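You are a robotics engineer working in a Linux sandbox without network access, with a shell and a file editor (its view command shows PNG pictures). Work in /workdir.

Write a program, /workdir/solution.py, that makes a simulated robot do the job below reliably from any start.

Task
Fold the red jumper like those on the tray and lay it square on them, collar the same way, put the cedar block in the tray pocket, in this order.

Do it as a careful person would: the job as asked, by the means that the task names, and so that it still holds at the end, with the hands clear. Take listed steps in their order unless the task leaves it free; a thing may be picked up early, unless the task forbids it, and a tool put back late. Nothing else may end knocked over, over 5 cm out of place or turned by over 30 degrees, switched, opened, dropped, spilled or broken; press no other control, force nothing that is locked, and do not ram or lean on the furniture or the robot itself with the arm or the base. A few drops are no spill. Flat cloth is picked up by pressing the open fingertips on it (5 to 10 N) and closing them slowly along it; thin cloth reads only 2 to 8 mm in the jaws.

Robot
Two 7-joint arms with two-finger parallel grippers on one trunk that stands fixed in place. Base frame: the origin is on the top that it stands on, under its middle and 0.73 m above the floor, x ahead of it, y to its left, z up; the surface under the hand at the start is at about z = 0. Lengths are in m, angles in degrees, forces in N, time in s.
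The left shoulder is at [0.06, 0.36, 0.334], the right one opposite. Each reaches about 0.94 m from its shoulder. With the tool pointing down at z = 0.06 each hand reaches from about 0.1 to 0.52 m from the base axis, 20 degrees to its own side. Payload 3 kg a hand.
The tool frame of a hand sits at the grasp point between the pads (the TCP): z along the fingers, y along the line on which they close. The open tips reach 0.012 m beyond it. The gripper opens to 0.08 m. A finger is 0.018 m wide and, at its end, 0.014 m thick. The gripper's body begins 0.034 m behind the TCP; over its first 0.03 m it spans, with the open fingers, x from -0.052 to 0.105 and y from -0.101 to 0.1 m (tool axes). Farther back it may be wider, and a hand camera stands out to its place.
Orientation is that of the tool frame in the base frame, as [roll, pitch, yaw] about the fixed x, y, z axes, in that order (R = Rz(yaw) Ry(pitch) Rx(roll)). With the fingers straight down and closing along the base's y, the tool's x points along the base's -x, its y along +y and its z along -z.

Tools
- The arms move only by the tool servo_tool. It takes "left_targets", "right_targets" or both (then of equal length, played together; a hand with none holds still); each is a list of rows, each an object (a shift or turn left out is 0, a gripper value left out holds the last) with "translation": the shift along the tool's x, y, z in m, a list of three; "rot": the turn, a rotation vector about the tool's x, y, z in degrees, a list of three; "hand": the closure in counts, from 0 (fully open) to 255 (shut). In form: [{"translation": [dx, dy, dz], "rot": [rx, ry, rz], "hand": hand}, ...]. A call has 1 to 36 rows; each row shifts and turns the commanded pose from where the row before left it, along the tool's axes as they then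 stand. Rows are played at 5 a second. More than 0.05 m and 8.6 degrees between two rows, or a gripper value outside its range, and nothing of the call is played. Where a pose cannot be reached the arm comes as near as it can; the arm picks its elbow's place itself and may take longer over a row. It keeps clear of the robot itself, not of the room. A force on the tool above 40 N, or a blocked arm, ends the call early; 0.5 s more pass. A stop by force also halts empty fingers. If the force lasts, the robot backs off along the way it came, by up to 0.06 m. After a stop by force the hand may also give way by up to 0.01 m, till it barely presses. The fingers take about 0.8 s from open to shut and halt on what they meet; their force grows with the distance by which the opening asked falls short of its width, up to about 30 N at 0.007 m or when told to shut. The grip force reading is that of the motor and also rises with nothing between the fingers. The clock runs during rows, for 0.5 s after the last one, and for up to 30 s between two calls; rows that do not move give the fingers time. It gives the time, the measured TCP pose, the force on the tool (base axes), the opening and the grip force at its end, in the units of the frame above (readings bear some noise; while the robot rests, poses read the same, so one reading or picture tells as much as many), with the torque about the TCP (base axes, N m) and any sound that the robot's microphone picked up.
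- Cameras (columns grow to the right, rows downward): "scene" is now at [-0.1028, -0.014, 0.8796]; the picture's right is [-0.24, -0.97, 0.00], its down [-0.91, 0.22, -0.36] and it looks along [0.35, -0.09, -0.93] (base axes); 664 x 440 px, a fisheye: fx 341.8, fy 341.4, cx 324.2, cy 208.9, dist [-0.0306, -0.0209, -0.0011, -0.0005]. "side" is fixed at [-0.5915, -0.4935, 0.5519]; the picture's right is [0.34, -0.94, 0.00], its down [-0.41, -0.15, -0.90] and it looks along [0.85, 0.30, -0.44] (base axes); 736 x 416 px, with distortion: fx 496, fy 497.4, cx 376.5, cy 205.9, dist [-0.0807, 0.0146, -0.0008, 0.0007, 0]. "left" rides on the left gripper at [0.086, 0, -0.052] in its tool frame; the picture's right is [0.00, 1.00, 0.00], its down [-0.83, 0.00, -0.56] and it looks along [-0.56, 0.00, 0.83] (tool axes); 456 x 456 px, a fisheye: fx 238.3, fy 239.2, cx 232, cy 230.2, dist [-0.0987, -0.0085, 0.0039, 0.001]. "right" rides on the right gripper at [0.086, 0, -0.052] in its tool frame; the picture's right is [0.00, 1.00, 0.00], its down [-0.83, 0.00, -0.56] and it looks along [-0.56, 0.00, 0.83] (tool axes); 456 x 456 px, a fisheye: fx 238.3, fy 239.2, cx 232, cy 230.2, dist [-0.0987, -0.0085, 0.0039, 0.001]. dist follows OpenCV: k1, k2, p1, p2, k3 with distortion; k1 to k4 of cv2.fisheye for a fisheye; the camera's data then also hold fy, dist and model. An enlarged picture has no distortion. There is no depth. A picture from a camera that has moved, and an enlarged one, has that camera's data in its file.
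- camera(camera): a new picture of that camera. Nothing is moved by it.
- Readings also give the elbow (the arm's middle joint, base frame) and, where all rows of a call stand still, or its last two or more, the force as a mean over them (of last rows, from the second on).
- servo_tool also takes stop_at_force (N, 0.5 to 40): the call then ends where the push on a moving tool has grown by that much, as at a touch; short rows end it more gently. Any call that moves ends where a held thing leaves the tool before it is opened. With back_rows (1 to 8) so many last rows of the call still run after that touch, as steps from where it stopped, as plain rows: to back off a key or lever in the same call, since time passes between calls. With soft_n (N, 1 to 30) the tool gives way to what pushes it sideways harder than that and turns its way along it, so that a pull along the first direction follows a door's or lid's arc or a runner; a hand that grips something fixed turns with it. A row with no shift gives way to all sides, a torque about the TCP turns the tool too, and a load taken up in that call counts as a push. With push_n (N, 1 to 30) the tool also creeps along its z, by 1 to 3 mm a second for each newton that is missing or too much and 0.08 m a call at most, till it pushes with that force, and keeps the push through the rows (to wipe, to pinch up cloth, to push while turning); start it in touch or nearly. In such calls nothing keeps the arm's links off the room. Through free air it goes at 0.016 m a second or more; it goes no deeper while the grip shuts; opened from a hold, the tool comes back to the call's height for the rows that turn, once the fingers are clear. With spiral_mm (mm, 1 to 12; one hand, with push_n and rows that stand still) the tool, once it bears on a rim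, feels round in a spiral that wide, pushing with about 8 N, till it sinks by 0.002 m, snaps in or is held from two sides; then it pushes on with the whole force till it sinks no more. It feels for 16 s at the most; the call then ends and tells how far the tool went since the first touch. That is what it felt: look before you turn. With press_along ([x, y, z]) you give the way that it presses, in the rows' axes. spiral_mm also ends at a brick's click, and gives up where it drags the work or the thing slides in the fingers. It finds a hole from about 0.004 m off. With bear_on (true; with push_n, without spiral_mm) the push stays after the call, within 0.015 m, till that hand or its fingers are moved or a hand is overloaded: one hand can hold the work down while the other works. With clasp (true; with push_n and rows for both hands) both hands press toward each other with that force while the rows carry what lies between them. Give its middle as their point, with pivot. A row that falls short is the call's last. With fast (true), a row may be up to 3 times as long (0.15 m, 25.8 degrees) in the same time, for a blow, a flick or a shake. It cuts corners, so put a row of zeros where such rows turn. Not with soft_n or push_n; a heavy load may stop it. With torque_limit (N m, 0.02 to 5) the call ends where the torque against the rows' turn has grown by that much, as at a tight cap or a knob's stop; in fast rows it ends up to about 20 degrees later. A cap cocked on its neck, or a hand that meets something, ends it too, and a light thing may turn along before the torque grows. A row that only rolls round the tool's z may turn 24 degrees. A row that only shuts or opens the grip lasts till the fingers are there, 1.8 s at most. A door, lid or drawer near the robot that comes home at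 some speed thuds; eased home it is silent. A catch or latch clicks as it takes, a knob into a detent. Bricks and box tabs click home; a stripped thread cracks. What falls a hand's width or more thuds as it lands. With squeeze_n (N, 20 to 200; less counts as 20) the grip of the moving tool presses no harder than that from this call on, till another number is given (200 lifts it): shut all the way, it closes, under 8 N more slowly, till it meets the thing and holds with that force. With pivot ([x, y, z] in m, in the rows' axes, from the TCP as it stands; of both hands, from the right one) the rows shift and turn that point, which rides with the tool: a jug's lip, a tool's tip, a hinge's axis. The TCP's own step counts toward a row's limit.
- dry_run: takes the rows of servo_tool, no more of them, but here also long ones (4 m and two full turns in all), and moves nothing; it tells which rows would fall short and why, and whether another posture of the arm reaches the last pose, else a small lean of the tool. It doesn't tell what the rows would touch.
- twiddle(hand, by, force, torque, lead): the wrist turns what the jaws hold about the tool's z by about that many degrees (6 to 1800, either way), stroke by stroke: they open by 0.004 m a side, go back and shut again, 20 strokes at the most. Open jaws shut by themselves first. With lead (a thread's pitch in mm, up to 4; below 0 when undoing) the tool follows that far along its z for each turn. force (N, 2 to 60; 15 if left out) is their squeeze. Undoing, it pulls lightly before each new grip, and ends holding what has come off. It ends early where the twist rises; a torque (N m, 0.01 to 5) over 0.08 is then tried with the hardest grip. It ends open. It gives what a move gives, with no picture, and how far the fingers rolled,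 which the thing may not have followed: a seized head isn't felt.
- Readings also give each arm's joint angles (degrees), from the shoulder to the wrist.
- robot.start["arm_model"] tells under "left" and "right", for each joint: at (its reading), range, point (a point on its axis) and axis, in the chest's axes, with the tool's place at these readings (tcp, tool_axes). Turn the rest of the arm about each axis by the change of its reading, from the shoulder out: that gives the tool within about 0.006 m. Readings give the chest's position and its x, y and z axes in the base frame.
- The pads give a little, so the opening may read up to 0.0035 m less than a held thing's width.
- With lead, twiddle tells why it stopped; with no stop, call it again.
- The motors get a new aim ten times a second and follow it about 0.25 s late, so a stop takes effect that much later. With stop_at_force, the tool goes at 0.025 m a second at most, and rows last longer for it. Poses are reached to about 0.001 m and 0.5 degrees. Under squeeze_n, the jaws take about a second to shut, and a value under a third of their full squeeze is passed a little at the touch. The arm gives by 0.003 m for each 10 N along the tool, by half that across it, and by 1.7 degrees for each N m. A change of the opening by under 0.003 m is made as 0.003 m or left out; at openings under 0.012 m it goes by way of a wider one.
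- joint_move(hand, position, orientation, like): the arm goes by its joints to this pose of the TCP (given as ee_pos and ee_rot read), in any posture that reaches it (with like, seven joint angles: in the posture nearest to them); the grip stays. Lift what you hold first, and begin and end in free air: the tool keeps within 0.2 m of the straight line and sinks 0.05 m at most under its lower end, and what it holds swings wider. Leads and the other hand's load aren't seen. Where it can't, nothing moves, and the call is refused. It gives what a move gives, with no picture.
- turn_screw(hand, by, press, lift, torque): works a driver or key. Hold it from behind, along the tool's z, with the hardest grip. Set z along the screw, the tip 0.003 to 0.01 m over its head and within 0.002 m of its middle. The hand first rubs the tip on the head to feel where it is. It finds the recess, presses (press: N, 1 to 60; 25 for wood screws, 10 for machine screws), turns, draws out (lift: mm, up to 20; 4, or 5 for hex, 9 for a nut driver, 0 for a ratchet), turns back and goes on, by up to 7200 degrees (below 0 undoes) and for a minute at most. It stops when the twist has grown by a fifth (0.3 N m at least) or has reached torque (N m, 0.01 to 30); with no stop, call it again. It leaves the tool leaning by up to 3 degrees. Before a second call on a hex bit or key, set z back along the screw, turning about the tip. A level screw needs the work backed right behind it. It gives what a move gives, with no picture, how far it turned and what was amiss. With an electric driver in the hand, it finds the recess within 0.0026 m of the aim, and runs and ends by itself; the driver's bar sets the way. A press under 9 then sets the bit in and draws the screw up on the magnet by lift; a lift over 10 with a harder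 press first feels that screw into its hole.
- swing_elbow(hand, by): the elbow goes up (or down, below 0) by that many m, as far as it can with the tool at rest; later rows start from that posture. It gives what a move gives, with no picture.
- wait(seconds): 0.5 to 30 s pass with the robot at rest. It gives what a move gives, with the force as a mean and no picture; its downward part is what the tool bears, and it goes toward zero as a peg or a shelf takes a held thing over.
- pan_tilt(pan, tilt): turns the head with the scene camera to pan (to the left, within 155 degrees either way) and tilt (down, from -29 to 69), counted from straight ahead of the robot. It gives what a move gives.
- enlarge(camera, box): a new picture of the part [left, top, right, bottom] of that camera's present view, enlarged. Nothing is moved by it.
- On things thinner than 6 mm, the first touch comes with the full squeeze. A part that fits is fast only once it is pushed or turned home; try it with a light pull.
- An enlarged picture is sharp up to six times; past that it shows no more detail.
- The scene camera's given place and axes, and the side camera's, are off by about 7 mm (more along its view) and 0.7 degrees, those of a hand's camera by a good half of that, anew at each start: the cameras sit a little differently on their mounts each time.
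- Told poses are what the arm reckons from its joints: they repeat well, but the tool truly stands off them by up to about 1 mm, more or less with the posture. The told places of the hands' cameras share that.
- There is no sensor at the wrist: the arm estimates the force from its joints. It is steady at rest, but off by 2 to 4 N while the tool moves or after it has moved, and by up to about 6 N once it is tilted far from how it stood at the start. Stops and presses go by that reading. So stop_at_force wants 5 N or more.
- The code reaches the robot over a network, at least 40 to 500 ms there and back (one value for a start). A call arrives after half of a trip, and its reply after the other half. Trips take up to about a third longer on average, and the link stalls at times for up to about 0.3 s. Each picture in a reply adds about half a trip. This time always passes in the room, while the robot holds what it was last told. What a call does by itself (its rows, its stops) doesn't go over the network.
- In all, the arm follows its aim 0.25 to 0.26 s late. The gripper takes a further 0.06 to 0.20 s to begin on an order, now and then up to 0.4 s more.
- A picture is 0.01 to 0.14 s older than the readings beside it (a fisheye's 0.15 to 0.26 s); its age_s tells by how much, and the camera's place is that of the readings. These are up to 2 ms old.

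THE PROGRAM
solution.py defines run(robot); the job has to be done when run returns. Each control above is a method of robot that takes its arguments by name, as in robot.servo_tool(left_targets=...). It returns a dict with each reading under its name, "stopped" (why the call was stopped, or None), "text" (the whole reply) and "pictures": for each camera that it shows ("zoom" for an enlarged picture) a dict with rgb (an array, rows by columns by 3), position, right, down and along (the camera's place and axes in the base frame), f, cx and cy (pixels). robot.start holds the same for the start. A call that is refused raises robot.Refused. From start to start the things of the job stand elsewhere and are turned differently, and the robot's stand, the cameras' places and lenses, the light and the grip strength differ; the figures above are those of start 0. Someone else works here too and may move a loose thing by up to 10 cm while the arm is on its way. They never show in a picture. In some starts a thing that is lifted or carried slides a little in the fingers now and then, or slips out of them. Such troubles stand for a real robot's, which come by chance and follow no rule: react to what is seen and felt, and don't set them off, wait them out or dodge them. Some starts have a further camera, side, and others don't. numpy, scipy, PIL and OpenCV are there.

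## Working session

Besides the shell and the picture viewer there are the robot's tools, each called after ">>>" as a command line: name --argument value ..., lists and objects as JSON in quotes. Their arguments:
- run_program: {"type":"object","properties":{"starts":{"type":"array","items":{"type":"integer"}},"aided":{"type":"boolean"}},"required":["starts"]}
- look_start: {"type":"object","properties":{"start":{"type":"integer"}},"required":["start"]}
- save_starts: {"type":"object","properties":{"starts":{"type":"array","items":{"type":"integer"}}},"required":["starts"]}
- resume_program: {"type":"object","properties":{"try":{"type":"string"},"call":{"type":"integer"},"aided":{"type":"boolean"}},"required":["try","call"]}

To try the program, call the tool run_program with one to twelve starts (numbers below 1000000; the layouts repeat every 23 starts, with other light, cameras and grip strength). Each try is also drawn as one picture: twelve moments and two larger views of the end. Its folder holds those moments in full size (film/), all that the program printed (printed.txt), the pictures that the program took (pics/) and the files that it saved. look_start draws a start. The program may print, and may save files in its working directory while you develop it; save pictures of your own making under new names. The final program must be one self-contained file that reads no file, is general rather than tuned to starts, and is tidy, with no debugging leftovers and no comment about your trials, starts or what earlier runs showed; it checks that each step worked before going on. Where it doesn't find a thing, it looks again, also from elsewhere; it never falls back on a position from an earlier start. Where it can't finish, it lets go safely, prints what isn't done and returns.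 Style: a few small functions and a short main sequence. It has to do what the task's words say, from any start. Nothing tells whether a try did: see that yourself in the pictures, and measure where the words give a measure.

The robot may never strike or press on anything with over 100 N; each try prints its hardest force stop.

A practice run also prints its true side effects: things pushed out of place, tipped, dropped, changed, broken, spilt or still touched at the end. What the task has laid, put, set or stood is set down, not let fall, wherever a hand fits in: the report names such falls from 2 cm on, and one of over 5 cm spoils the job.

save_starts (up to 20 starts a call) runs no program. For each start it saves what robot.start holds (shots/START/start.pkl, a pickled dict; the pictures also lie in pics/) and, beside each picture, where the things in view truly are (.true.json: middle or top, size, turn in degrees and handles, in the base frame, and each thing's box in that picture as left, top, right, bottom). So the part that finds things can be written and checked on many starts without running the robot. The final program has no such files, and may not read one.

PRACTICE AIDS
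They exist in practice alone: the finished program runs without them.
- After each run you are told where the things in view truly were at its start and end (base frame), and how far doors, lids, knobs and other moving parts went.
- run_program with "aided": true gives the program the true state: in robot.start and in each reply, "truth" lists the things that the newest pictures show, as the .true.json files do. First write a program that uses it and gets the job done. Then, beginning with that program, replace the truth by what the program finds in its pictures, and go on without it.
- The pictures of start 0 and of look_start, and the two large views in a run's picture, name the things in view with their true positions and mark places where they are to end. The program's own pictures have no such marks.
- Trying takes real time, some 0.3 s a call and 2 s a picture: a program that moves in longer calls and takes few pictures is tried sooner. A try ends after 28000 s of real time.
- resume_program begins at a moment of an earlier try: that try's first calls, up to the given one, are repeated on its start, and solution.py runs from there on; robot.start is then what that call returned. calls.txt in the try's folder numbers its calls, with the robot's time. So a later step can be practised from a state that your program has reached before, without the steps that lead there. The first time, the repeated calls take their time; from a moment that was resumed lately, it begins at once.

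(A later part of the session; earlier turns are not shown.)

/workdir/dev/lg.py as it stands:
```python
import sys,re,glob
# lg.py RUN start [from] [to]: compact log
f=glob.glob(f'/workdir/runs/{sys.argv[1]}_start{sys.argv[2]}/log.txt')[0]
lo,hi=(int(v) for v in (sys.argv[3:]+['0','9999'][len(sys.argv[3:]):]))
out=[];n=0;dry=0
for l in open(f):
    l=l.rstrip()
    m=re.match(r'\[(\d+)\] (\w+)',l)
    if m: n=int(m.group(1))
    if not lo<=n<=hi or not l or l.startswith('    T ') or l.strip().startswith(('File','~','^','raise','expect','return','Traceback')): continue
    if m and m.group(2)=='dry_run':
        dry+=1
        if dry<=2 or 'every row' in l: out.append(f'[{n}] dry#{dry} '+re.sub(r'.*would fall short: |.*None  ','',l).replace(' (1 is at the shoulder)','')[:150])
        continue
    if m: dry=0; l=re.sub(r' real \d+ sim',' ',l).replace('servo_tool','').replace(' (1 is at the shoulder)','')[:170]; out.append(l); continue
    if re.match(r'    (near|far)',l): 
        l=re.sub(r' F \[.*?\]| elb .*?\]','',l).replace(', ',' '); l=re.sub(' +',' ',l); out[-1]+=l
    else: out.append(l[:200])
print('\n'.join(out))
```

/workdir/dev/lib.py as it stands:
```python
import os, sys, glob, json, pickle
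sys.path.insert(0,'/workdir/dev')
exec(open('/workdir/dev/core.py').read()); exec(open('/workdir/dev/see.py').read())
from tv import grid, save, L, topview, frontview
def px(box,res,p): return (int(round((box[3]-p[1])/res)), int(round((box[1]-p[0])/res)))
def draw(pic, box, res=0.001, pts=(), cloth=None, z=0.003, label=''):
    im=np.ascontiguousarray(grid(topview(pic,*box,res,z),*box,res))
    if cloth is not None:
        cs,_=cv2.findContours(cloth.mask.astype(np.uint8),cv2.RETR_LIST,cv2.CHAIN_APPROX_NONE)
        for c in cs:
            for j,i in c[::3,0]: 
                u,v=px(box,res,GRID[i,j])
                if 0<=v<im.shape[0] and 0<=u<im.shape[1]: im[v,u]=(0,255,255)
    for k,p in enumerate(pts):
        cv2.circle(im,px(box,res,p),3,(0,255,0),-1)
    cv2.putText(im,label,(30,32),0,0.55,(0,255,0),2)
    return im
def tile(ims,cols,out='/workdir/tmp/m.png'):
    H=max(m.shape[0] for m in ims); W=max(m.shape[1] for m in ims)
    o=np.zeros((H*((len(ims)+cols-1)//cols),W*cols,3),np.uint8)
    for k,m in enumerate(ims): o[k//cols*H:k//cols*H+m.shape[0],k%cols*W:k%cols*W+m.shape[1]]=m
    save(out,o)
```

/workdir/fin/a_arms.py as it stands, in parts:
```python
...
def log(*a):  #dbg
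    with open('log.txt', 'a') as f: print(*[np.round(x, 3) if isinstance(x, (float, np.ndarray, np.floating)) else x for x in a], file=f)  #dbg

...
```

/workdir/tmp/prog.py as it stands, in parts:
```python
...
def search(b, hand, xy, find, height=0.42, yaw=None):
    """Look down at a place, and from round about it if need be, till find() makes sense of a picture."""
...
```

```bash
cd /workdir; for s in 35:34:40 84:80:86 84:103:112 31:60:85; do IFS=: read a b c <<<"$s"; echo "== $a"; python3 dev/lg.py 028 $a $b $c | cut -c1-330; done; grep -h -A2 "force on the\|exceed" runs/028*/log.txt | cut -c1-250 | head -30
```

```text
== 35
[34] joint_move  64.8 near [0.12 0.614 0.109] [ 24. -20. -14.] w 0.0563 q [-31 -11 -43 166 -30 47 -22]
[35]   66.0 near [0.119 0.614 0.019] [ 24. -18. -9.] w 0.0454 q [-31 16 -37 168 -16 15 -28]
[36]   67.9 near [0.119 0.613 0.015] [ 24. -18. -9.] w 0.0451 q [-32 17 -36 168 -16 14 -28]
[37]   69.1 stopped in row 2 (left hand): the force on the tool passed its limit at 40 N (the readings are from after the near [0.118 0.615 0.015] [ 24. -18. -9.] w 0.0272 q [-32 17 -36 168 -16 14 -28]
[38]   70.4 near [0.118 0.614 0.015] [ 24. -18. -9.] w 0.0025 q [-32 17 -36 168 -16 14 -28]
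[39]   77.3 near [0.404 0.207 0.781] [-103. 8. -3.] w 0.0024 q [18 -11 4 60 2 122 -80]
hang yaw -103.0 neck off 36.195 length 0.755 held 1
== 84
[80]   173.2 near [0.264 0.642 0.116] [-103. 0. 0.] w 0.0351 q [-22 -6 -34 166 -10 20 -150]
[81] joint_move  174.5 far [0.435 0.154 0.109] [87. 1. 12.] w 0.0351 q [60 30 -7 115 23 27 -52]
[82] joint_move  176.8 near [0.446 0.369 0.109] [-93. 0. 0.] w 0.0351 q [4 1 -5 159 0 20 -94]
[83]   178.0 near [0.446 0.37 0.018] [-93. 0. 0.] w 0.0441 q [-1 20 0 155 0 4 -94] far [0.435 0.153 0.019] [87. 1. 12.] w 0.0441 q [57 42 -2 111 26 18 -55]
[84]   180.2 stopped in row 6 (left hand): the force on the tool passed its limit at 40 N (the readings are from after the near [0.447 0.37 0.014] [-93. 0. 0.] w 0.0441 q [-1 21 0 155 0 5 -94] far [0.436 0.155 0.016] [87. 1. 12.] w 0.0441 q [57 42 -2 111 25 19 -55]
[85]   187.2 near [0.447 0.37 0.014] [-93. 0. 0.] w 0.0033 q [-1 21 0 155 0 5 -94] far [0.436 0.155 0.016] [87. 1. 12.] w 0.0045 q [57 42 -2 111 25 19 -55]
[86]   191.4 near [0.2 0.384 0.144] [-93. -38. -37.] w 0.003 q [-24 -12 -4 169 14 75 -130] far [0.189 0.164 0.144] [ 87. -37. -18.] w 0.0042 q [65 31 2 104 25 79 -32]
== 84
[103]   229.5 far [0.351 0.324 0.124] [218. 0. 0.] w 0.03 q [43 55 35 74 -33 61 -136]
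cuff near [0.258 0.621] [0.354 0.036] -93.156 0.0
[104] joint_move  232.9 far [ 0.4 -0.28 0.24] [70. 0. 0.] w 0.03 q [48 -34 -38 160 -26 51 -37]
[105] joint_move  235.3 near [0.257 0.621 0.109] [87. -2. -2.] w 0.03 q [-86 -7 36 167 12 22 26]
[106]   236.6 near [0.258 0.621 0.019] [87. 0. 0.] w 0.0498 q [-67 18 2 162 -48 1 70]
[107]   238.2 stopped in row 5 (left hand): the force on the tool passed its limit at 40 N (the readings are from after the near [0.259 0.622 0.015] [87. 0. 0.] w 0.0498 q [-64 19 0 161 -48 1 71]
[108]   245.4 near [0.258 0.622 0.015] [87. 0. 0.] w 0.0072 q [-63 19 -1 161 -49 0 72]
[109]   250.2 near [0.202 0.204 0.188] [ 3. -50. 0.] w 0.0048 q [-12 -19 42 160 30 86 9]
[111]   253.8 near [0.35 0.203 0.034] [-33. 0. 0.] w 0.0045 q [-1 15 17 162 -51 5 32]
[112]   255.0 near [0.35 0.203 0.034] [-33. 0. 0.] w 0.0297 q [-1 15 16 162 -51 5 32]
== 31
[60] joint_move  123.4 near [0.401 0.3 0.109] [-91. 0. 0.] w 0.0352 q [14 -4 -5 166 -1 18 -80]
[61]   124.6 near [0.4 0.302 0.019] [-91. 0. -0.] w 0.0442 q [10 18 0 162 1 0 -82] far [0.397 0.089 0.019] [89. 0. 12.] w 0.0439 q [60 34 -4 125 41 13 -72]
[62]   126.4 near [0.401 0.302 0.015] [-91. 0. -0.] w 0.0442 q [9 19 1 162 1 0 -82] far [0.398 0.091 0.016] [89. 0. 12.] w 0.0442 q [59 35 -3 125 41 13 -72]
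[63]   127.4 stopped in row 2 (left hand): the force on the tool passed its limit at 40 N (the readings are from after the near [0.401 0.302 0.014] [-91. 0. -0.] w 0.0313 q [9 19 1 162 1 0 -82] far [0.398 0.091 0.016] [89. 0. 12.] w 0.0264 q [59 35 -3 125 41 13 -71]
[64]   129.0 near [0.401 0.302 0.014] [-91. 0. -0.] w 0.0033 q [10 19 0 162 1 0 -82] far [0.398 0.091 0.016] [89. 0. 12.] w 0.0036 q [59 35 -3 125 41 14 -71]
[65]   133.2 near [0.197 0.307 0.143] [-91. -50. -20.] w 0.0033 q [-11 -12 11 169 20 76 -106] far [0.193 0.09 0.144] [ 89. -50. -0.] w 0.0034 q [61 20 -2 126 44 72 -59]
[67]   135.7 near [0.321 0.304 0.027] [-91. -15. -12.] w 0.0032 q [-8 11 18 166 35 20 -115] far [0.317 0.088 0.026] [ 89. -15. 7.] w 0.0034 q [65 30 -6 128 42 30 -67]
[68]   136.9 near [0.32 0.304 0.027] [-91. -15. -12.] w 0.0301 q [-8 11 18 166 35 20 -115] far [0.317 0.088 0.026] [ 89. -15. 7.] w 0.0304 q [65 30 -6 128 42 30 -67]
[69]   138.3 near [0.32 0.304 0.116] [-91. -20. -11.] w 0.0301 q [-8 -11 15 167 24 45 -104] far [0.318 0.088 0.115] [ 89. -15. 7.] w 0.0304 q [67 18 -9 131 32 38 -58]
[70] joint_move  140.6 far [ 0.4 -0.28 0.24] [70. 0. 0.] w 0.0304 q [50 -35 -40 160 -28 51 -36]
[71] joint_move  144.4 near [0.334 0.197 0.342] [ 0. -20. -0.] w 0.0301 q [40 -31 -13 145 3 83 29]
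hem [0.177 0.201] turn -0.936 lengths [0.192 0.183] hem 0.244 creases 0.027 neck [-0.004  0.186] caps [ 0.157  0.136 -0.164  0.138]
cuff far [ 0.193 -0.116] [-0.316  0.021] 71.371 0.057
[73] joint_move  147.8 near [0.36 0.641 0.24 ] [0. 0. 0.] w 0.0301 q [-43 -16 0 151 0 45 -43]
[74] joint_move  151.0 far [ 0.194 -0.116 0.166] [ 71. -5. -14.] w 0.0304 q [22 -29 46 166 23 53 -26]
[75]   152.3 far [ 0.192 -0.116 0.076] [ 71. -5. -15.] w 0.0495 q [5 -2 58 167 -1 29 -8]
[76]   154.1 far [ 0.192 -0.117 0.07 ] [ 71. -5. -15.] w 0.0493 q [4 0 58 167 -6 28 -4]
[77]   156.0 far [ 0.192 -0.117 0.072] [ 71. -5. -15.] w 0.0 q [4 -1 58 168 -3 28 -6]
MISSED ['far']
[78]   157.0 far [ 0.193 -0.116 0.107] [ 71. -5. -15.] w 0.0504 q [13 -14 55 167 16 38 -20]
[79]   157.9 far [ 0.194 -0.116 0.076] [ 71. -5. -15.] w 0.0504 q [3 -2 60 167 -1 30 -8]
[80]   160.3 far [ 0.192 -0.117 0.069] [ 71. -5. -15.] w 0.0503 q [2 1 59 167 -7 28 -3]
[81]   162.8 far [ 0.192 -0.117 0.071] [ 71. -5. -15.] w 0.0 q [2 0 60 167 -5 28 -5]
MISSED ['far']
[82]   163.8 far [ 0.193 -0.116 0.107] [ 71. -5. -15.] w 0.0503 q [11 -14 57 167 17 38 -21]
TROUBLE ~~~^^^^^^^^^^^^^^^^^^^^^^^
    pinch(b, {hand: b.stance(hand, xy, floor + 0.019, wrap(liked), [0])}, 0.05, floor)
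<run_path>.Trouble: the fingers didn't catch the cloth
[83]   164.8 far [ 0.193 -0.116 0.107] [ 71. -5. -15.] w 0.08 q [11 -14 57 167 17 38 -21]
[84]   166.3 far [ 0.195 -0.116 0.22 ] [ 71. -6. -11.] w 0.08 q [24 -40 40 164 26 64 -32] ELBOWBACK
[85] swing_elbow  167.7  ['right hand out of reach, approached as far as the arm can: row 1'] far [ 0.196 -0.116 0.22 ] [ 71. -6. -11.] w 0.08 q [46 -33 16 165 10 59 -18]
[192] servo_tool real 8 sim 361.6 stopped in row 9 (left hand): the force on the tool changed by as much as was asked; the commanded pose now li 
    far [0.37  0.02  0.027] [203.   0.   0.] F [0.3, 1.1, -0.2] w 0.0695 q [18, 31, 28, 134, -40, 22, -124] elb [ 0.26 -0.26  0.57] 
[193] servo_tool real 3 sim 362.6  
--
[23] servo_tool real 5 sim 47.6 stopped in row 9 (right hand): the force on the tool changed by as much as was asked; the commanded pose now l 
    near [ 0.38  -0.194  0.02 ] [-27. -22.  11.] F [-1.8, 0.3, 2.6] w 0.0315 q [26, 64, 42, 80, -27, 70, 43] elb [0.32 0.17 0.42] 
[24] servo_tool real 2 sim 48.7  
--
[133] servo_tool real 7 sim 285.4 stopped in row 9 (left hand): the force on the tool changed by as much as was asked; the commanded pose now li 
    near [ 0.154 -0.056  0.026] [7. 0. 0.] F [0.6, -0.8, 1.8] w 0.0692 q [78, 21, 0, 149, 0, 10, 84] elb [0.1  0.17 0.6 ] 
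[134] servo_tool real 2 sim 286.5  
--
[24] servo_tool real 6 sim 53.2 stopped in row 9 (right hand): the force on the tool changed by as much as was asked; the commanded pose now l 
    near [ 0.38  -0.332  0.02 ] [ 29. -31. -17.] F [0.2, 1.2, 2.9] w 0.0313 q [37, 75, 38, 60, -2, 56, 81] elb [0.29 0.13 0.35] 
[25] servo_tool real 3 sim 54.7  
--
[63] servo_tool real 14 sim 127.4 stopped in row 2 (left hand): the force on the tool passed its limit at 40 N (the readings are from after the  
    near [0.401 0.302 0.014] [-91.   0.  -0.] F [0.8, 0.4, 2.8] w 0.0313 q [9, 19, 1, 162, 1, 0, -82] elb [0.24 0.33 0.61] 
    far [0.398 0.091 0.016] [89.  0. 12.] F [-1.6, -0.3, -0.6] w 0.0264 q [59, 35, -3, 125, 41, 13, -71] elb [ 0.19 -0.15  0.54] 
--
[37] servo_tool real 12 sim 69.1 stopped in row 2 (left hand): the force on the tool passed its limit at 40 N (the readings are from after the  
    near [0.118 0.615 0.015] [ 24. -18.  -9.] F [-0.2, -0.3, -0.4] w 0.0272 q [-32, 17, -36, 168, -16, 14, -28] elb [0.17 0.48 0.62] 
[38] servo_tool real 20 sim 70.4  
--
[133] servo_tool real 6 sim 291.7 stopped in row 9 (left hand): the force on the tool changed by as much as was asked; the commanded pose now li 
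    near [ 0.135 -0.063  0.027] [-5.  0.  0.] F [-0.9, 0.6, 0.7] w 0.0693 q [80, 22, 0, 148, 0, 10, 76] elb [0.09 0.17 0.6 ] 
[134] servo_tool real 2 sim 292.8  
--
[23] servo_tool real 7 sim 52.0 stopped in row 9 (right hand): the force on the tool changed by as much as was asked; the commanded pose now l 
    near [ 0.38  -0.35   0.022] [ 33. -21. -13.] F [-1.1, -0.4, 3.7] w 0.0312 q [41, 75, 36, 57, -12, 54, 93] elb [0.27 0.11 0.35] 
```

```bash
cd /workdir; for s in 24 0 2; do python3 - <<E
import re
L=[l for l in open('runs/028_start$s/log.txt') if re.match(r'\[\d+\] \w+ real',l)]
r=[(float(re.search(r'real (\d+)',l).group(1)),re.search(r'sim (\S+)',l).group(1)) for l in L]
r=[(a,float(b)) for a,b in r if b!='None']
import numpy as np
a=np.array(r); c=np.cumsum(a[:,0])
print($s,[(int(t),int(np.interp(t,a[:,1],c))) for t in range(0,int(a[-1,1])+1,40)])
E
done; nproc; cat runs/028_start2/calls.txt | sed -n 70,100p | cut -c1-150
```

```text
24 [(0, 4), (40, 53), (80, 118), (120, 685), (160, 1257), (200, 1699), (240, 2162), (280, 2568), (320, 2892), (360, 3190), (400, 3490), (440, 3991), (480, 4512)]
0 [(0, 2), (40, 64), (80, 322), (120, 848), (160, 1274), (200, 1520), (240, 1966), (280, 2530), (320, 2614), (360, 2675)]
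2 [(0, 2), (40, 62), (80, 312), (120, 1091), (160, 1409), (200, 1745), (240, 2314), (280, 2408)]
2
70 150.2 s servo_tool
71 153.8 s joint_move
72 157.8 s joint_move
73 158.0 s camera
74 160.8 s joint_move
75 162.8 s joint_move
76 164.1 s servo_tool
77 166.0 s servo_tool
78 168.3 s servo_tool
79 173.1 s servo_tool
80 173.2 s enlarge
81 176.7 s servo_tool
82 178.0 s servo_tool
83 179.5 s servo_tool
84 183.3 s joint_move
85 185.8 s joint_move
86 187.1 s servo_tool
87 189.0 s servo_tool
88 196.1 s servo_tool
89 201.1 s servo_tool
90 201.2 s enlarge
91 204.9 s servo_tool
92 206.2 s servo_tool
93 207.5 s servo_tool
94 209.8 s joint_move
95 209.9 s camera
96 213.0 s joint_move
97 216.1 s joint_move
98 217.8 s servo_tool
99 220.5 s servo_tool
100 224.4 s servo_tool
```

```bash
cd /workdir; cat runs/028_start31/printed.txt | tail -5; cat dev/ov.py; python3 dev/ov.py 028 hem 0.0013 4
```

```text
Not done: the fingers didn't catch the cloth
exec(open('/workdir/dev/lib.py').read())
# usage: ov.py RUN tag[,tag] [res] [cols] [starts]
run,tags=sys.argv[1],sys.argv[2].split(',')
res=float(sys.argv[3]) if len(sys.argv)>3 else 0.002
cols=int(sys.argv[4]) if len(sys.argv)>4 else 4
only=[int(v) for v in sys.argv[5].split(',')] if len(sys.argv)>5 else None
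ims=[]
for d in sorted(glob.glob(f'/workdir/runs/{run}_*'),key=lambda d:(int(d.split('start')[-1].split('_')[0])%23 in (2,3,6,8,12,15,17,19),int(d.split('start')[-1].split('_')[0]))):
    s=int(d.split('start')[-1].split('_')[0]); B=s%23 in (2,3,6,8,12,15,17,19)
    if only and s not in only: continue
    for tag in tags:
        for f in sorted(glob.glob(f'{d}/*_{tag}.pkl')):
            box=(0.08,0.64,0.0,0.84)
            if os.environ.get('BOX'):
                x0,x1,y0,y1=eval(os.environ['BOX']); box=(x0,x1,y0,y1)
            ims.append(draw(L(f),box,res,label=f'{s} {os.path.basename(f)[:-4]}'))
tile(ims,cols); print(len(ims))
11
```

View /workdir/tmp/m.png

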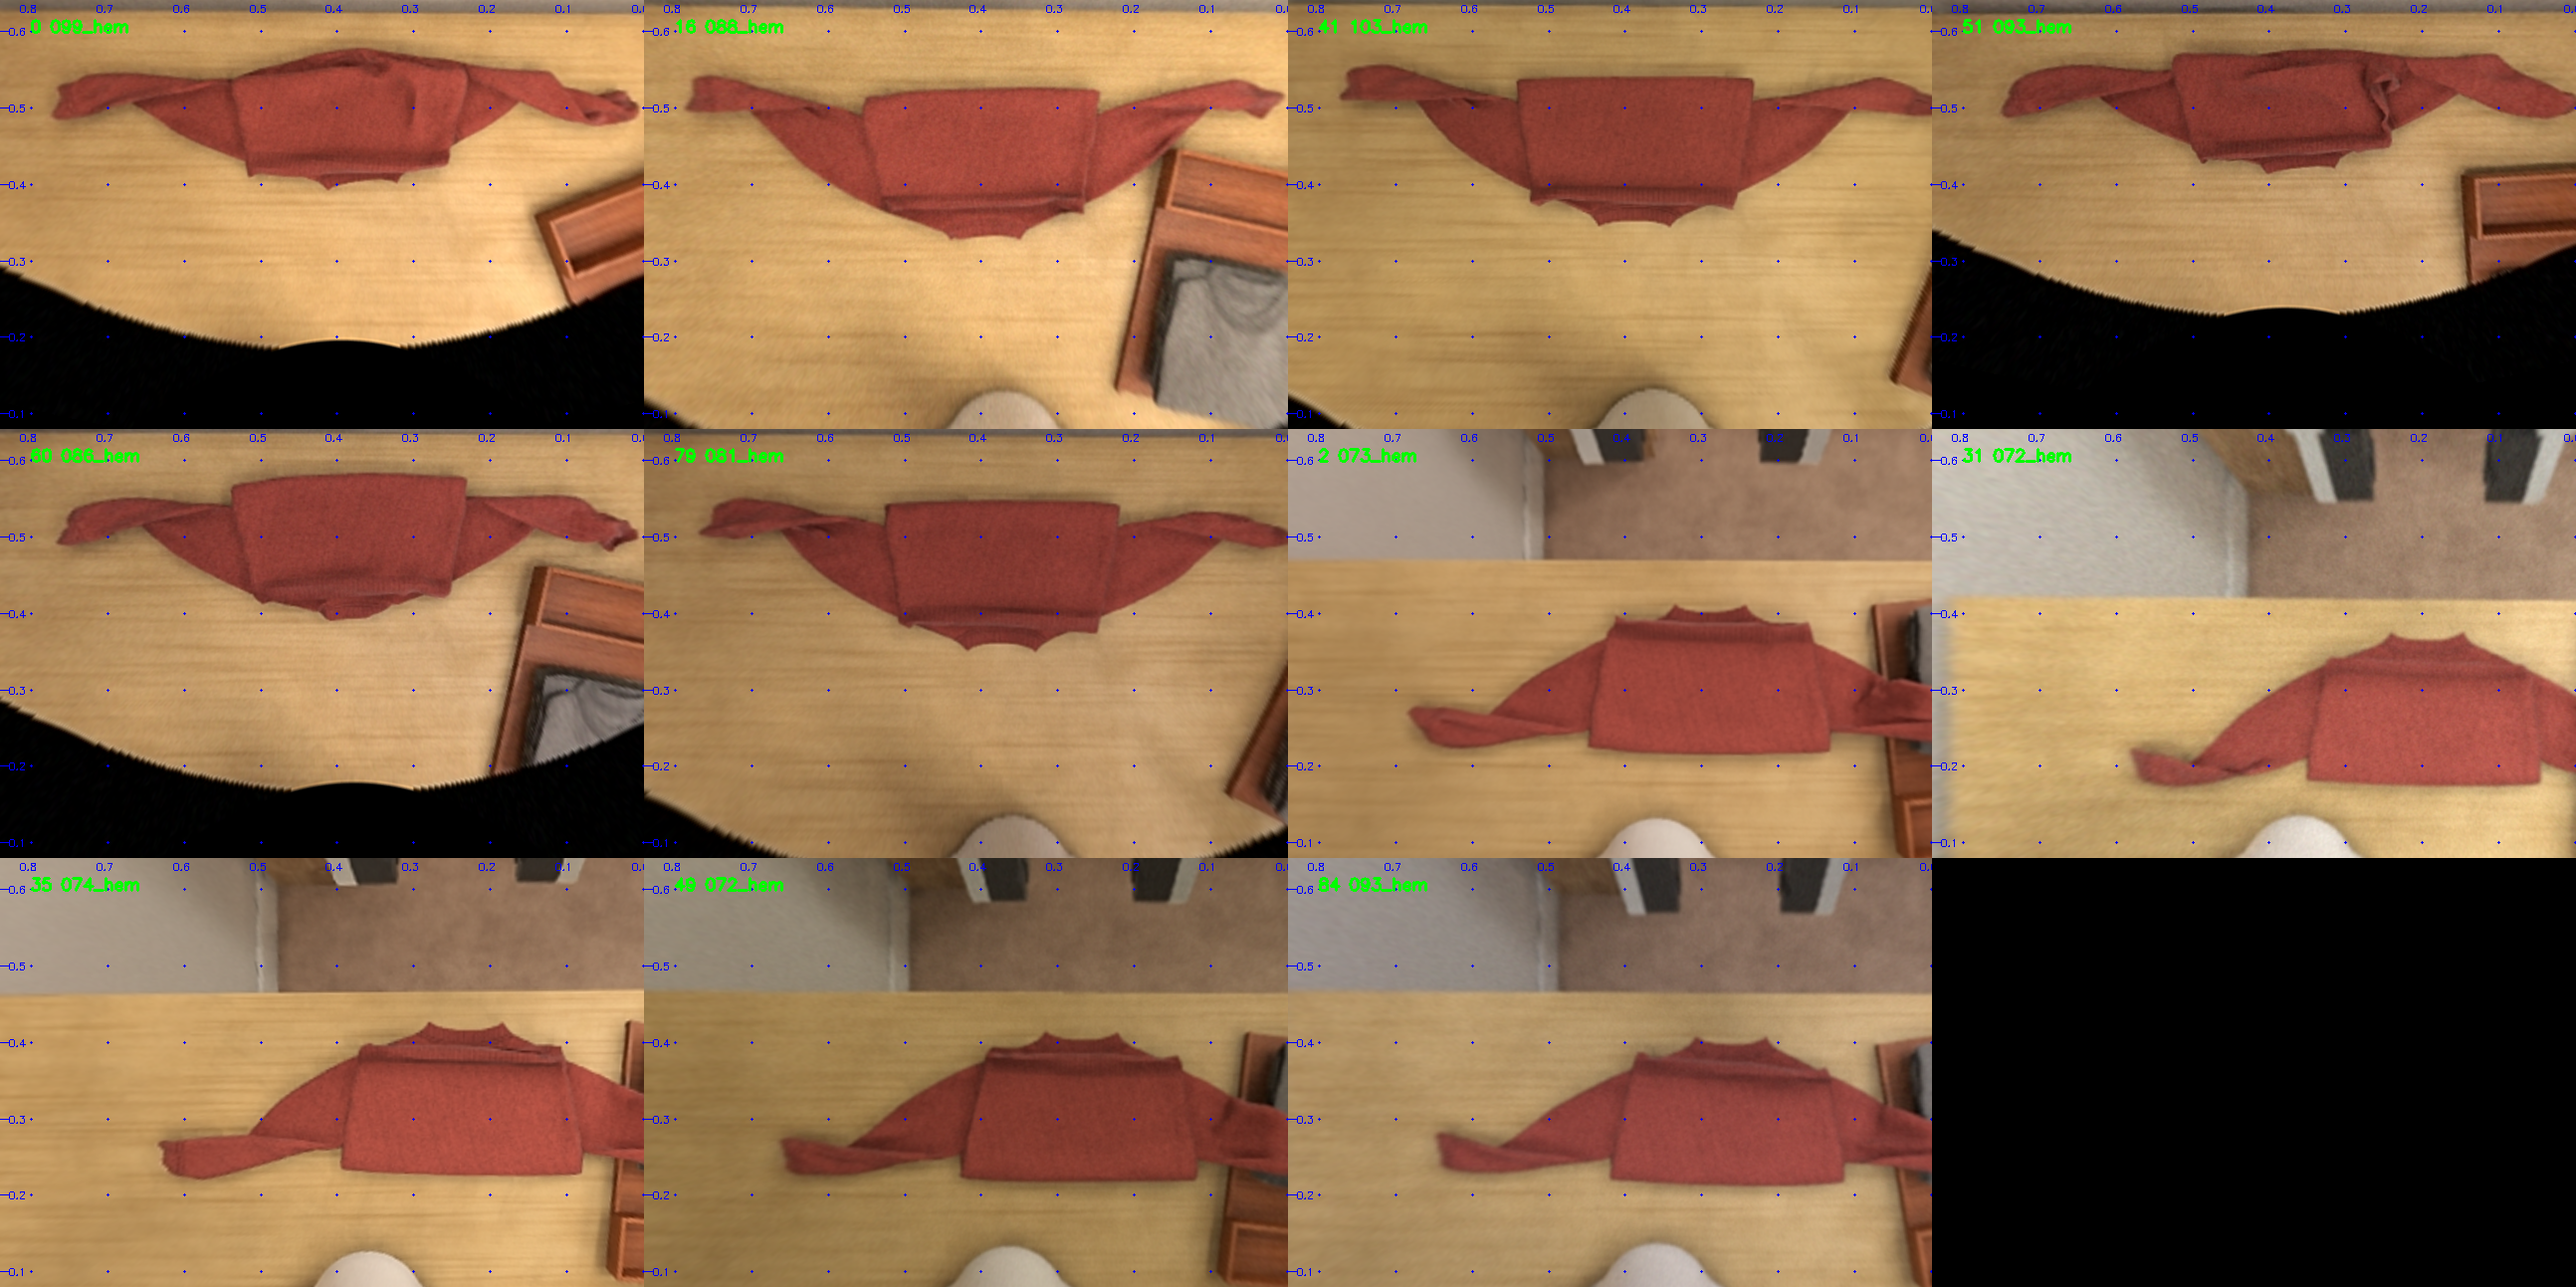

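```bash
cd /workdir; for s in 16:111:122 41:126:136 79:104:114; do IFS=: read a b c <<<"$s"; echo "== $a"; python3 dev/lg.py 028 $a $b $c | cut -c1-330; done; cat dev/col.py; cat dev/fake.py | head -150
```

```text
== 16
[111]   251.4 near [0.496 0.398 0.342] [ 0. -17. 0.] w 0.0301 q [-32 -10 26 125 2 81 -8]
package 0.181 [-0.08   0.092] 0.172 ends [-0.083  0.095] [-0.073  0.089] v [-0.004  0.187]
[113]   253.4 near [0.433 0.398 0.341] [0. 0. 0.] w 0.0301 q [-29 -34 22 148 13 65 -16]
[114] joint_move  256.2 near [0.373 0.473 0.118] [-89. -1. -1.] w 0.0301 q [18 -10 -43 167 -16 23 -99]
[115]   260.6 far [0.378 0.333 0.117] [91. 8. 20.] w 0.0304 q [80 47 -16 91 27 24 -43]
[116] joint_move  261.7 far [0.376 0.333 0.118] [91. 8. 20.] w 0.0304 q [81 46 -17 91 28 25 -44]
[117]   264.9  ['left hand out of reach, approached as far as the arm can: row 2 (row 2: the arm would meet the other arm; short by 0.012 m and 0.0 degrees)'] near [0.372 0.473 0.056] [-89. 5. 1.] w 0.0701 q [75 -30 -114 160 -78 27 -55] far [0.373 0.333 0.067] [91. 8. 20.] w 0.0704 q [79 52 -15 89 30 21 -45]
SHORT 0.039
[118] swing_elbow  267.1  ['right hand out of reach, approached as far as the arm can: row 1'] near [0.372 0.473 0.055] [-89. 1. -0.] w 0.0701 q [137 -9 -163 167 -22 4 -94]
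[119]   269.8 near [0.372 0.473 0.047] [-89. 1. -0.] w 0.0701 q [136 -11 -165 165 -34 4 -85] far [0.376 0.34 0.049] [91. 7. 20.] w 0.0704 q [78 55 -14 85 30 21 -45]
[120]   272.1 near [0.372 0.473 0.047] [-89. 1. -0.] w 0.0 q [136 -11 -165 165 -34 4 -85] far [0.376 0.34 0.049] [91. 7. 20.] w 0.0 q [78 55 -14 85 30 21 -45]
MISSED ['near', 'far']
[121]   273.5 near [0.372 0.473 0.057] [-89. 1. -0.] w 0.0696 q [124 -9 -154 166 -33 6 -86] far [0.375 0.332 0.058] [91. 8. 20.] w 0.0699 q [78 53 -14 89 30 19 -46]
[122]   274.8 near [0.372 0.473 0.029] [-89. 5. 1.] w 0.0696 q [125 -20 -163 156 -89 3 -39] far [0.375 0.333 0.028] [91. 8. 20.] w 0.0699 q [78 57 -13 86 30 19 -46]
== 41
[126]   320.9 near [0.404 0.329 0.124] [26. 0. 0.] w 0.0298 q [14 -8 -10 166 -4 22 34]
[127] joint_move  323.4 near [0.441 0.389 0.342] [0. 0. 0.] w 0.0298 q [-29 -32 23 146 14 65 -16]
[128]   325.1 near [0.511 0.388 0.341] [ 0. -15. 0.] w 0.0298 q [-33 -9 28 124 2 79 -6]
package 0.18 [-0.091  0.087] 0.178 ends [-0.093  0.091] [-0.085  0.089] v [-0.004  0.182]
[130]   327.3 near [0.44 0.39 0.342] [0. 0. 0.] w 0.0298 q [-29 -32 22 146 13 65 -16]
[131] joint_move  330.3 near [0.382 0.456 0.118] [-90. -1. -1.] w 0.0298 q [24 -10 -45 167 -18 22 -95]
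[132]   335.1 far [0.384 0.317 0.119] [90. 8. 20.] w 0.0301 q [36 49 32 93 -44 27 1]
[133] joint_move  338.8 far [0.382 0.317 0.118] [90. 8. 20.] w 0.0301 q [81 45 -18 94 30 24 -46]
[134]   341.8  ['left hand out of reach, approached as far as the arm can: row 2 (row 2: the arm would meet the other arm; short by 0.022 m and 0.0 degrees)'] near [0.383 0.457 0.056] [-90. 7. 2.] w 0.0547 q [74 -37 -111 159 -86 33 -49] far [0.383 0.317 0.078] [90. 8. 20.] w 0.055 q [79 49 -16 92 32 21 -47]
SHORT 0.05
TROUBLE ^^^^^^^^^^^^^^^^^^^^^^^^^^^^^^
    self.check(ways)
<run_path>.Trouble: a hand fell short
[135]   343.2 far [0.383 0.317 0.078] [90. 8. 20.] w 0.08 q [79 49 -16 92 32 21 -47]
[136]   345.3 far [0.382 0.316 0.22 ] [90. 0. 0.] w 0.08 q [81 46 -25 70 19 68 -34]
== 79
[104]   223.1 near [0.518 0.376 0.342] [ 0. -13. 0.] w 0.0296 q [-33 -10 30 124 4 77 -5]
package 0.182 [-0.08   0.092] 0.172 ends [-0.085  0.089] [-0.075  0.091] v [-0.004  0.182]
[106]   224.6 near [0.436 0.376 0.342] [0. 0. 0.] w 0.0296 q [-29 -34 24 147 15 65 -15]
[107] joint_move  227.3 near [0.386 0.451 0.118] [-89. -0. -0.] w 0.0296 q [23 -9 -44 167 -17 21 -93]
[108]   231.0 far [0.387 0.311 0.119] [91. 8. 20.] w 0.0296 q [35 49 33 94 -43 27 -1]
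[109] joint_move  233.5 far [0.389 0.312 0.118] [91. 8. 20.] w 0.0296 q [80 44 -17 95 31 23 -48]
[110]   236.0  ['left hand out of reach, approached as far as the arm can: row 2 (row 2: the arm would meet the other arm; short by 0.022 m and 0.0 degrees)'] near [0.386 0.452 0.055] [-89. 7. 2.] w 0.0547 q [77 -35 -112 159 -86 31 -46] far [0.389 0.311 0.077] [91. 8. 20.] w 0.0547 q [78 49 -15 93 33 20 -50]
SHORT 0.049
TROUBLE ^^^^^^^^^^^^^^^^^^^^^^^^^^^^^^
    self.check(ways)
<run_path>.Trouble: a hand fell short
[111]   237.2 far [0.389 0.31 0.077] [91. 8. 20.] w 0.0798 q [78 49 -15 93 33 20 -50]
[112]   238.9 far [0.388 0.31 0.219] [91. 0. 0.] w 0.0798 q [81 46 -25 71 19 68 -36]
[113]   240.1 near [0.386 0.451 0.055] [-89. 4. 1.] w 0.0798 q [77 -35 -112 159 -86 31 -46]
[114]   241.9 near [0.386 0.452 0.22 ] [-89. 0. 0.] w 0.0798 q [41 -50 -62 160 -50 61 -68]
exec(open('/workdir/dev/kin.py').read())
np.set_printoptions(suppress=True,precision=3,linewidth=200)
def caps(h,q):
    x,R,P,A=fk(h,q); z=R[:,2]
    w7=x-0.207*z
    return {'upper':(P[1],P[3]),'fore':(P[3],P[4]),'w56':(P[4]-0.03*A[5],P[4]+0.03*A[5]),'w7':(x-0.26*z,x-0.1*z),'palm':(x-0.06*z-0.075*R[:,1],x-0.06*z+0.075*R[:,1]),'cam':(x-0.06*z,x-0.06*z+0.086*R[:,0])}
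def seg(a,b):
    t=np.linspace(0,1,25)[:,None]; return np.linalg.norm((a[0]+t*(a[1]-a[0]))[:,None]-(b[0]+t*(b[1]-b[0]))[None],axis=2).min()
def pairs(qn,qf,near):
    far='left' if near=='right' else 'right'
    N,F=caps(near,qn),caps(far,qf)
    return sorted((round(seg(a,b),3),i,j) for i,a in N.items() for j,b in F.items())[:5]
if __name__=='__main__':
  for lab,qn,qf,near in [('113 ok',[-53,18,41,161,54,1,-158],[68,53,-4,86,0,28,-24],'right'),('115 meet',[2,6,-13,160,40,18,-140],[63,51,-1,84,2,34,-29],'right'),
    ('151 meet',[-40,5,26,161,31,16,-134],[-88,-60,143,82,47,41,-51],'right'),('B90 ok',[-37,12,30,164,-17,14,-80],[55,42,6,104,16,30,-45],'left'),('B92 ok',[-44,-39,33,157,29,86,-121],[54,22,8,97,17,69,-36],'left'),
    ('69 meet',[-1,35,-37,120,36,36,-148],[43,47,33,62,-25,75,-17],'right')]:
    print(lab,pairs(qn,qf,near))
    for h,q in ((near,qn),('left' if near=='right' else 'right',qf)):
        x,R,P,A=fk(h,q); m=np.array([1,1 if near=='left' else -1,1]); print('   tcp',x*m,'elbow',P[3]*m,'wrist',P[4]*m,'w7',(x-0.207*R[:,2])*m)
# fake.py [layouts] : kinematic dry simulation of tmp/prog.py (built with DRY=True); V=1 prints every call
import os,sys,json,re,inspect,collections
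os.chdir('/workdir/tmp'); src=open('/workdir/tmp/prog.py').read().replace('if DRY: z = max(z, 0.09)','pass').replace('(0.07 if p[1] > 0.45 and p[0] < 0.42 else 0.01)','-0.004')
for a in sys.argv[2:]:
    x,y=a.split('=>'); assert x in src,x; src=src.replace(x,y)
exec(compile(src,'prog','exec')); _n=__name__; __name__='x'; exec(open('/workdir/dev/col.py').read()); __name__=_n
EDGE={0:.625,1:.632,2:.463,3:.469,4:.621,5:.622,7:.63,8:.417,9:.636,10:.629,12:.473,13:.627,14:.634,15:.463,16:.627,18:.619,19:.469,20:.64,21:.631,6:0.45,17:0.45}
FB=(2,3,6,8,12,15,17,19); T25=np.linspace(0,1,12)[:,None]; V=int(os.environ.get('V',0))
LO,HI=np.array(M['left']['range']).T
def null(h,q):
    x,R,P,A=fk(h,q); J=np.vstack([np.cross(A,x-P).T,A.T]); return np.linalg.svd(J)[2][-1],x,R,P
def climb(h,q,cost,step=3):
    _,x,R,_=null(h,q)
    for _ in range(70):
        n=null(h,q)[0]; c=[ik(h,x,R,q+s*step*n,4) for s in (1,-1)]; c=[k for k,e in c if e<1e-3]
        if not c: break
        best=min(c,key=cost)
        if cost(best)>=cost(q)-1e-6: break
        q=best
    return q
class Fake:
    class Refused(Exception): pass
    def __init__(s,n):
        s.n=n; st=pickle.load(open(f'/workdir/shots/{n}/start.pkl','rb')); s.q={h:np.array(st[h+'_joint angles']) for h in ('left','right')}
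        s.B=n in FB; s.near='left' if s.B else 'right'; s.m=np.array([1,1 if s.B else -1,1]); s.t=0; s.w={'left':0.08,'right':0.08}; s.bad=collections.OrderedDict(); s.k=0
        s.start={**st,**s.reply(),'pictures':{}}; s.edge=EDGE.get(n,0.625)
        s.things={t['name']:t for f in ('scene','left','right','side') if os.path.exists(f'/workdir/shots/{n}/pics/000_{f}.true.json') for t in json.load(open(f'/workdir/shots/{n}/pics/000_{f}.true.json'))['things']}
    def reply(s,text=''):
        r={'time':s.t,'stopped':None,'text':text,'chest position':[0,0,0.334]}
        for h,q in s.q.items():
            x,R,P,A=fk(h,q); r.update({h+'_ee_pos':x,h+'_ee_rot':Rot.from_matrix(R).as_euler('xyz',degrees=True),h+'_gripper_width':s.w[h],h+'_force':[0,0,0],h+'_joint angles':q,h+'_elbow':P[3]})
        return r
    def where(s):
        f=[x for x in inspect.stack(0) if x.filename=='prog' and 'self' not in x.frame.f_locals and x.function not in('run','attempt','put_jumper','<listcomp>','<lambda>')]
        return '/'.join(f'{x.function}:{x.lineno}' for x in f[:2][::-1])
    def flag(s,what,val,q):
        key=(s.at,what)
        if key not in s.bad or val<s.bad[key][0]: s.bad[key]=(val,{h:(v.round().astype(int).tolist()) for h,v in q.items()},[(fk(h,q[h])[0]*s.m).round(2).tolist() for h in (s.near,s.far)])
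    def test(s,q):
        s.far='right' if s.near=='left' else 'left'
        C={h:{k:(a[0]+T25*(a[1]-a[0]))*s.m for k,a in caps(h,q[h]).items()} for h in q}; RAD=dict(upper=0.075,fore=0.065,w56=0.075,w7=0.06,palm=0.04,cam=0.035)
        d,i,j=min((np.linalg.norm(a[:,None]-b[None],axis=2).min()-RAD[i]-RAD[j],i,j) for i,a in C[s.near].items() for j,b in C[s.far].items())
        if d<0.025: s.flag(f'arms {i}-{j}',d,q)
        for h,name in ((s.near,'near'),(s.far,'far')):
            up=fk(h,q[h])[2][2]
            if s.B and up[0]<-0.13: s.flag(name+' backwall',up[0]+0.17,q)
            for k,a in C[h].items():
                if not s.B and k not in('palm','cam') and a[:,0].max()+RAD[k]>s.edge+0.02: s.flag(f'{name} {k} wall',s.edge+0.03-a[:,0].max()-RAD[k],q)
                dm=np.linalg.norm(a[:,:2]-(-0.1,0),axis=1).min()-RAD[k]-0.05
                if dm<0.02 and not ('block' in s.at and k in('palm','cam','w7')): s.flag(f'{name} {k} mast',dm,q)
    def rows(s,q,kw,test):
        q=dict(q); tg={h:kw[h+'_targets'] for h in q if h+'_targets' in kw}; P={h:fk(h,q[h])[:2] for h in tg}; short=0
        for i in range(len(next(iter(tg.values())))):
            for h in tg:
                r=tg[h][i]; x,R=P[h]; d=np.array(r.get('translation',[0,0,0])); w=np.array(r.get('rot',[0,0,0]),float)
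                n=int(max(np.linalg.norm(d)/0.03,np.linalg.norm(w)/5))+1
                for k in range(1,n+1): q[h],e=ik(h,x+R@d*k/n,R@Rot.from_rotvec(w*k/n,degrees=True).as_matrix(),q[h],8)
                P[h]=x+R@d,R@Rot.from_rotvec(w,degrees=True).as_matrix(); short=max(short,e)
                if test and 'hand' in r: s.w[h]=0.08*(1-r['hand']/255) if r['hand']<255 else (0.032 if 'block' in s.at else 0.005)
                if test and e>0.004: s.flag(('near' if h==s.near else 'far')+' short',-e,q)
            if test: s.test(q); s.t+=0.2
        return q,short
    def said(s,name):
        if V: print(name[:5],s.at,*[f"{(fk(h,s.q[h])[0]*s.m).round(2)} {s.q[h].round().astype(int)}" for h in (s.near,'right' if s.near=='left' else 'left')])
    def servo_tool(s,**kw):
        s.at=s.where(); s.q,_=s.rows(s.q,kw,True); s.t+=0.7; s.said('servo'); return s.reply()
    def dry_run(s,**kw):
        return {'text':'every row is in reach' if s.rows(s.q,kw,False)[1]<0.004 else 'short'}
    def joint_move(s,hand,position,orientation,like):
        s.at=s.where(); q,e=ik(hand,np.array(position),Rot.from_euler('xyz',orientation,degrees=True).as_matrix(),np.clip(like,LO if hand=='left' else np.array(M['right']['range'])[:,0],np.array(M[hand]['range'])[:,1]))
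        if e>0.003: s.flag('joint refused',0,s.q); raise s.Refused('no')
        q=climb(hand,q,lambda k:np.linalg.norm(k-like))
        for k in np.linspace(s.q[hand],q,12): s.test({**s.q,hand:k})
        s.q[hand]=q; s.t+=3; s.said('joint'); return s.reply()
    def swing_elbow(s,hand,by):
        s.at=s.where(); z=fk(hand,s.q[hand])[2][3][2]+by; s.q[hand]=climb(hand,s.q[hand],lambda k:abs(fk(hand,k)[2][3][2]-z)); s.test(s.q); s.t+=1.5; s.flag('SWING '+('near' if hand==s.near else 'far'),0,s.q); s.said('swing'); return s.reply()
    def pan_tilt(s,**k): return s.reply()
log=lambda *a:None
Arms.snap=Arms.show=lambda s,h:None
_Table=Table
def sim(n):
    global Table,Cloth,find_block,check_pile
    r=Fake(n); th=r.things; m=r.m[:2]
    pocket=np.array(th['tray pocket']['top'][:2])*m; along=toward(th['tray pocket']['yaw']+90)*m; along*=np.sign(along[0])*(1 if r.B else -1)
    t=_Table.__new__(_Table); t.tray=Frame(pocket,along); t.edge=r.edge; t.spot=np.array([0,0.176]); t.size=np.array([0.185,0.185]); t.neckline=-1
    body=inspect.cleandoc(src[src.index('        side = np.array([self.tray.at(TRAY'):src.index('    def pile(self)')].join(['\n','']))
    exec(body,globals(),{'self':t}) if False else exec(body,{**globals(),'self':t})
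    Table=lambda pic:t
    c=np.array(th['red jumper']['own_corners'][1][:2])*m; mid=np.array(th['red jumper']['centre'][:2])*m
    class Cloth:
        def __init__(s,*a): s.points=np.array([c,mid])
        def tip(s): return c+0.01*unit(mid-c),heading(mid-c)
    state={'p':pose(np.array(th['cedar block']['centre'][:2])*m,BLOCK_GRIP,th['cedar block']['yaw']*m[1])}
    def find_block(pic,table): return state['p'].copy()
    lg=Arms.let_go
    def let_go(s,hands,width=0.03,rise=0.09):
        if width>0.05: state['p']=pose(s.aim[hands[0]],BLOCK_GRIP,s.aim[hands[0]][3])
        lg(s,hands,width,rise)
    Arms.let_go=let_go; check_pile=lambda b,table:search(b,FAR,(max(table.pile().origin[0],0.25),table.pile().origin[1]),lambda p:0)
    run(r); Arms.let_go=lg
    out=[f'== {n} {"AB"[r.B]} t={r.t:.0f} pile {t.pile().origin.round(2)} {heading(t.pile().along):.0f}']
    for (at,what),(v,q,p) in r.bad.items():
        if re.search(os.environ.get('F','.'),at+' '+what) and v<float(os.environ.get('T',0.012)): out.append(f'  {at} {what} {v:.3f} {p}'+(f' {list(q.values())}' if os.environ.get('Q') else ''))
    return '\n'.join(out)
import multiprocessing as mp
L=[int(v) for v in sys.argv[1].split(',')] if sys.argv[1]!='all' else sorted(range(23),key=lambda n:n in FB)
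with mp.get_context('fork').Pool(2) as pool:
    for o in pool.imap(sim,L): print(o,flush=True)
```

```bash
cd /workdir; python3 dev/raw.py 028 two 420 5
```

```text
10
```

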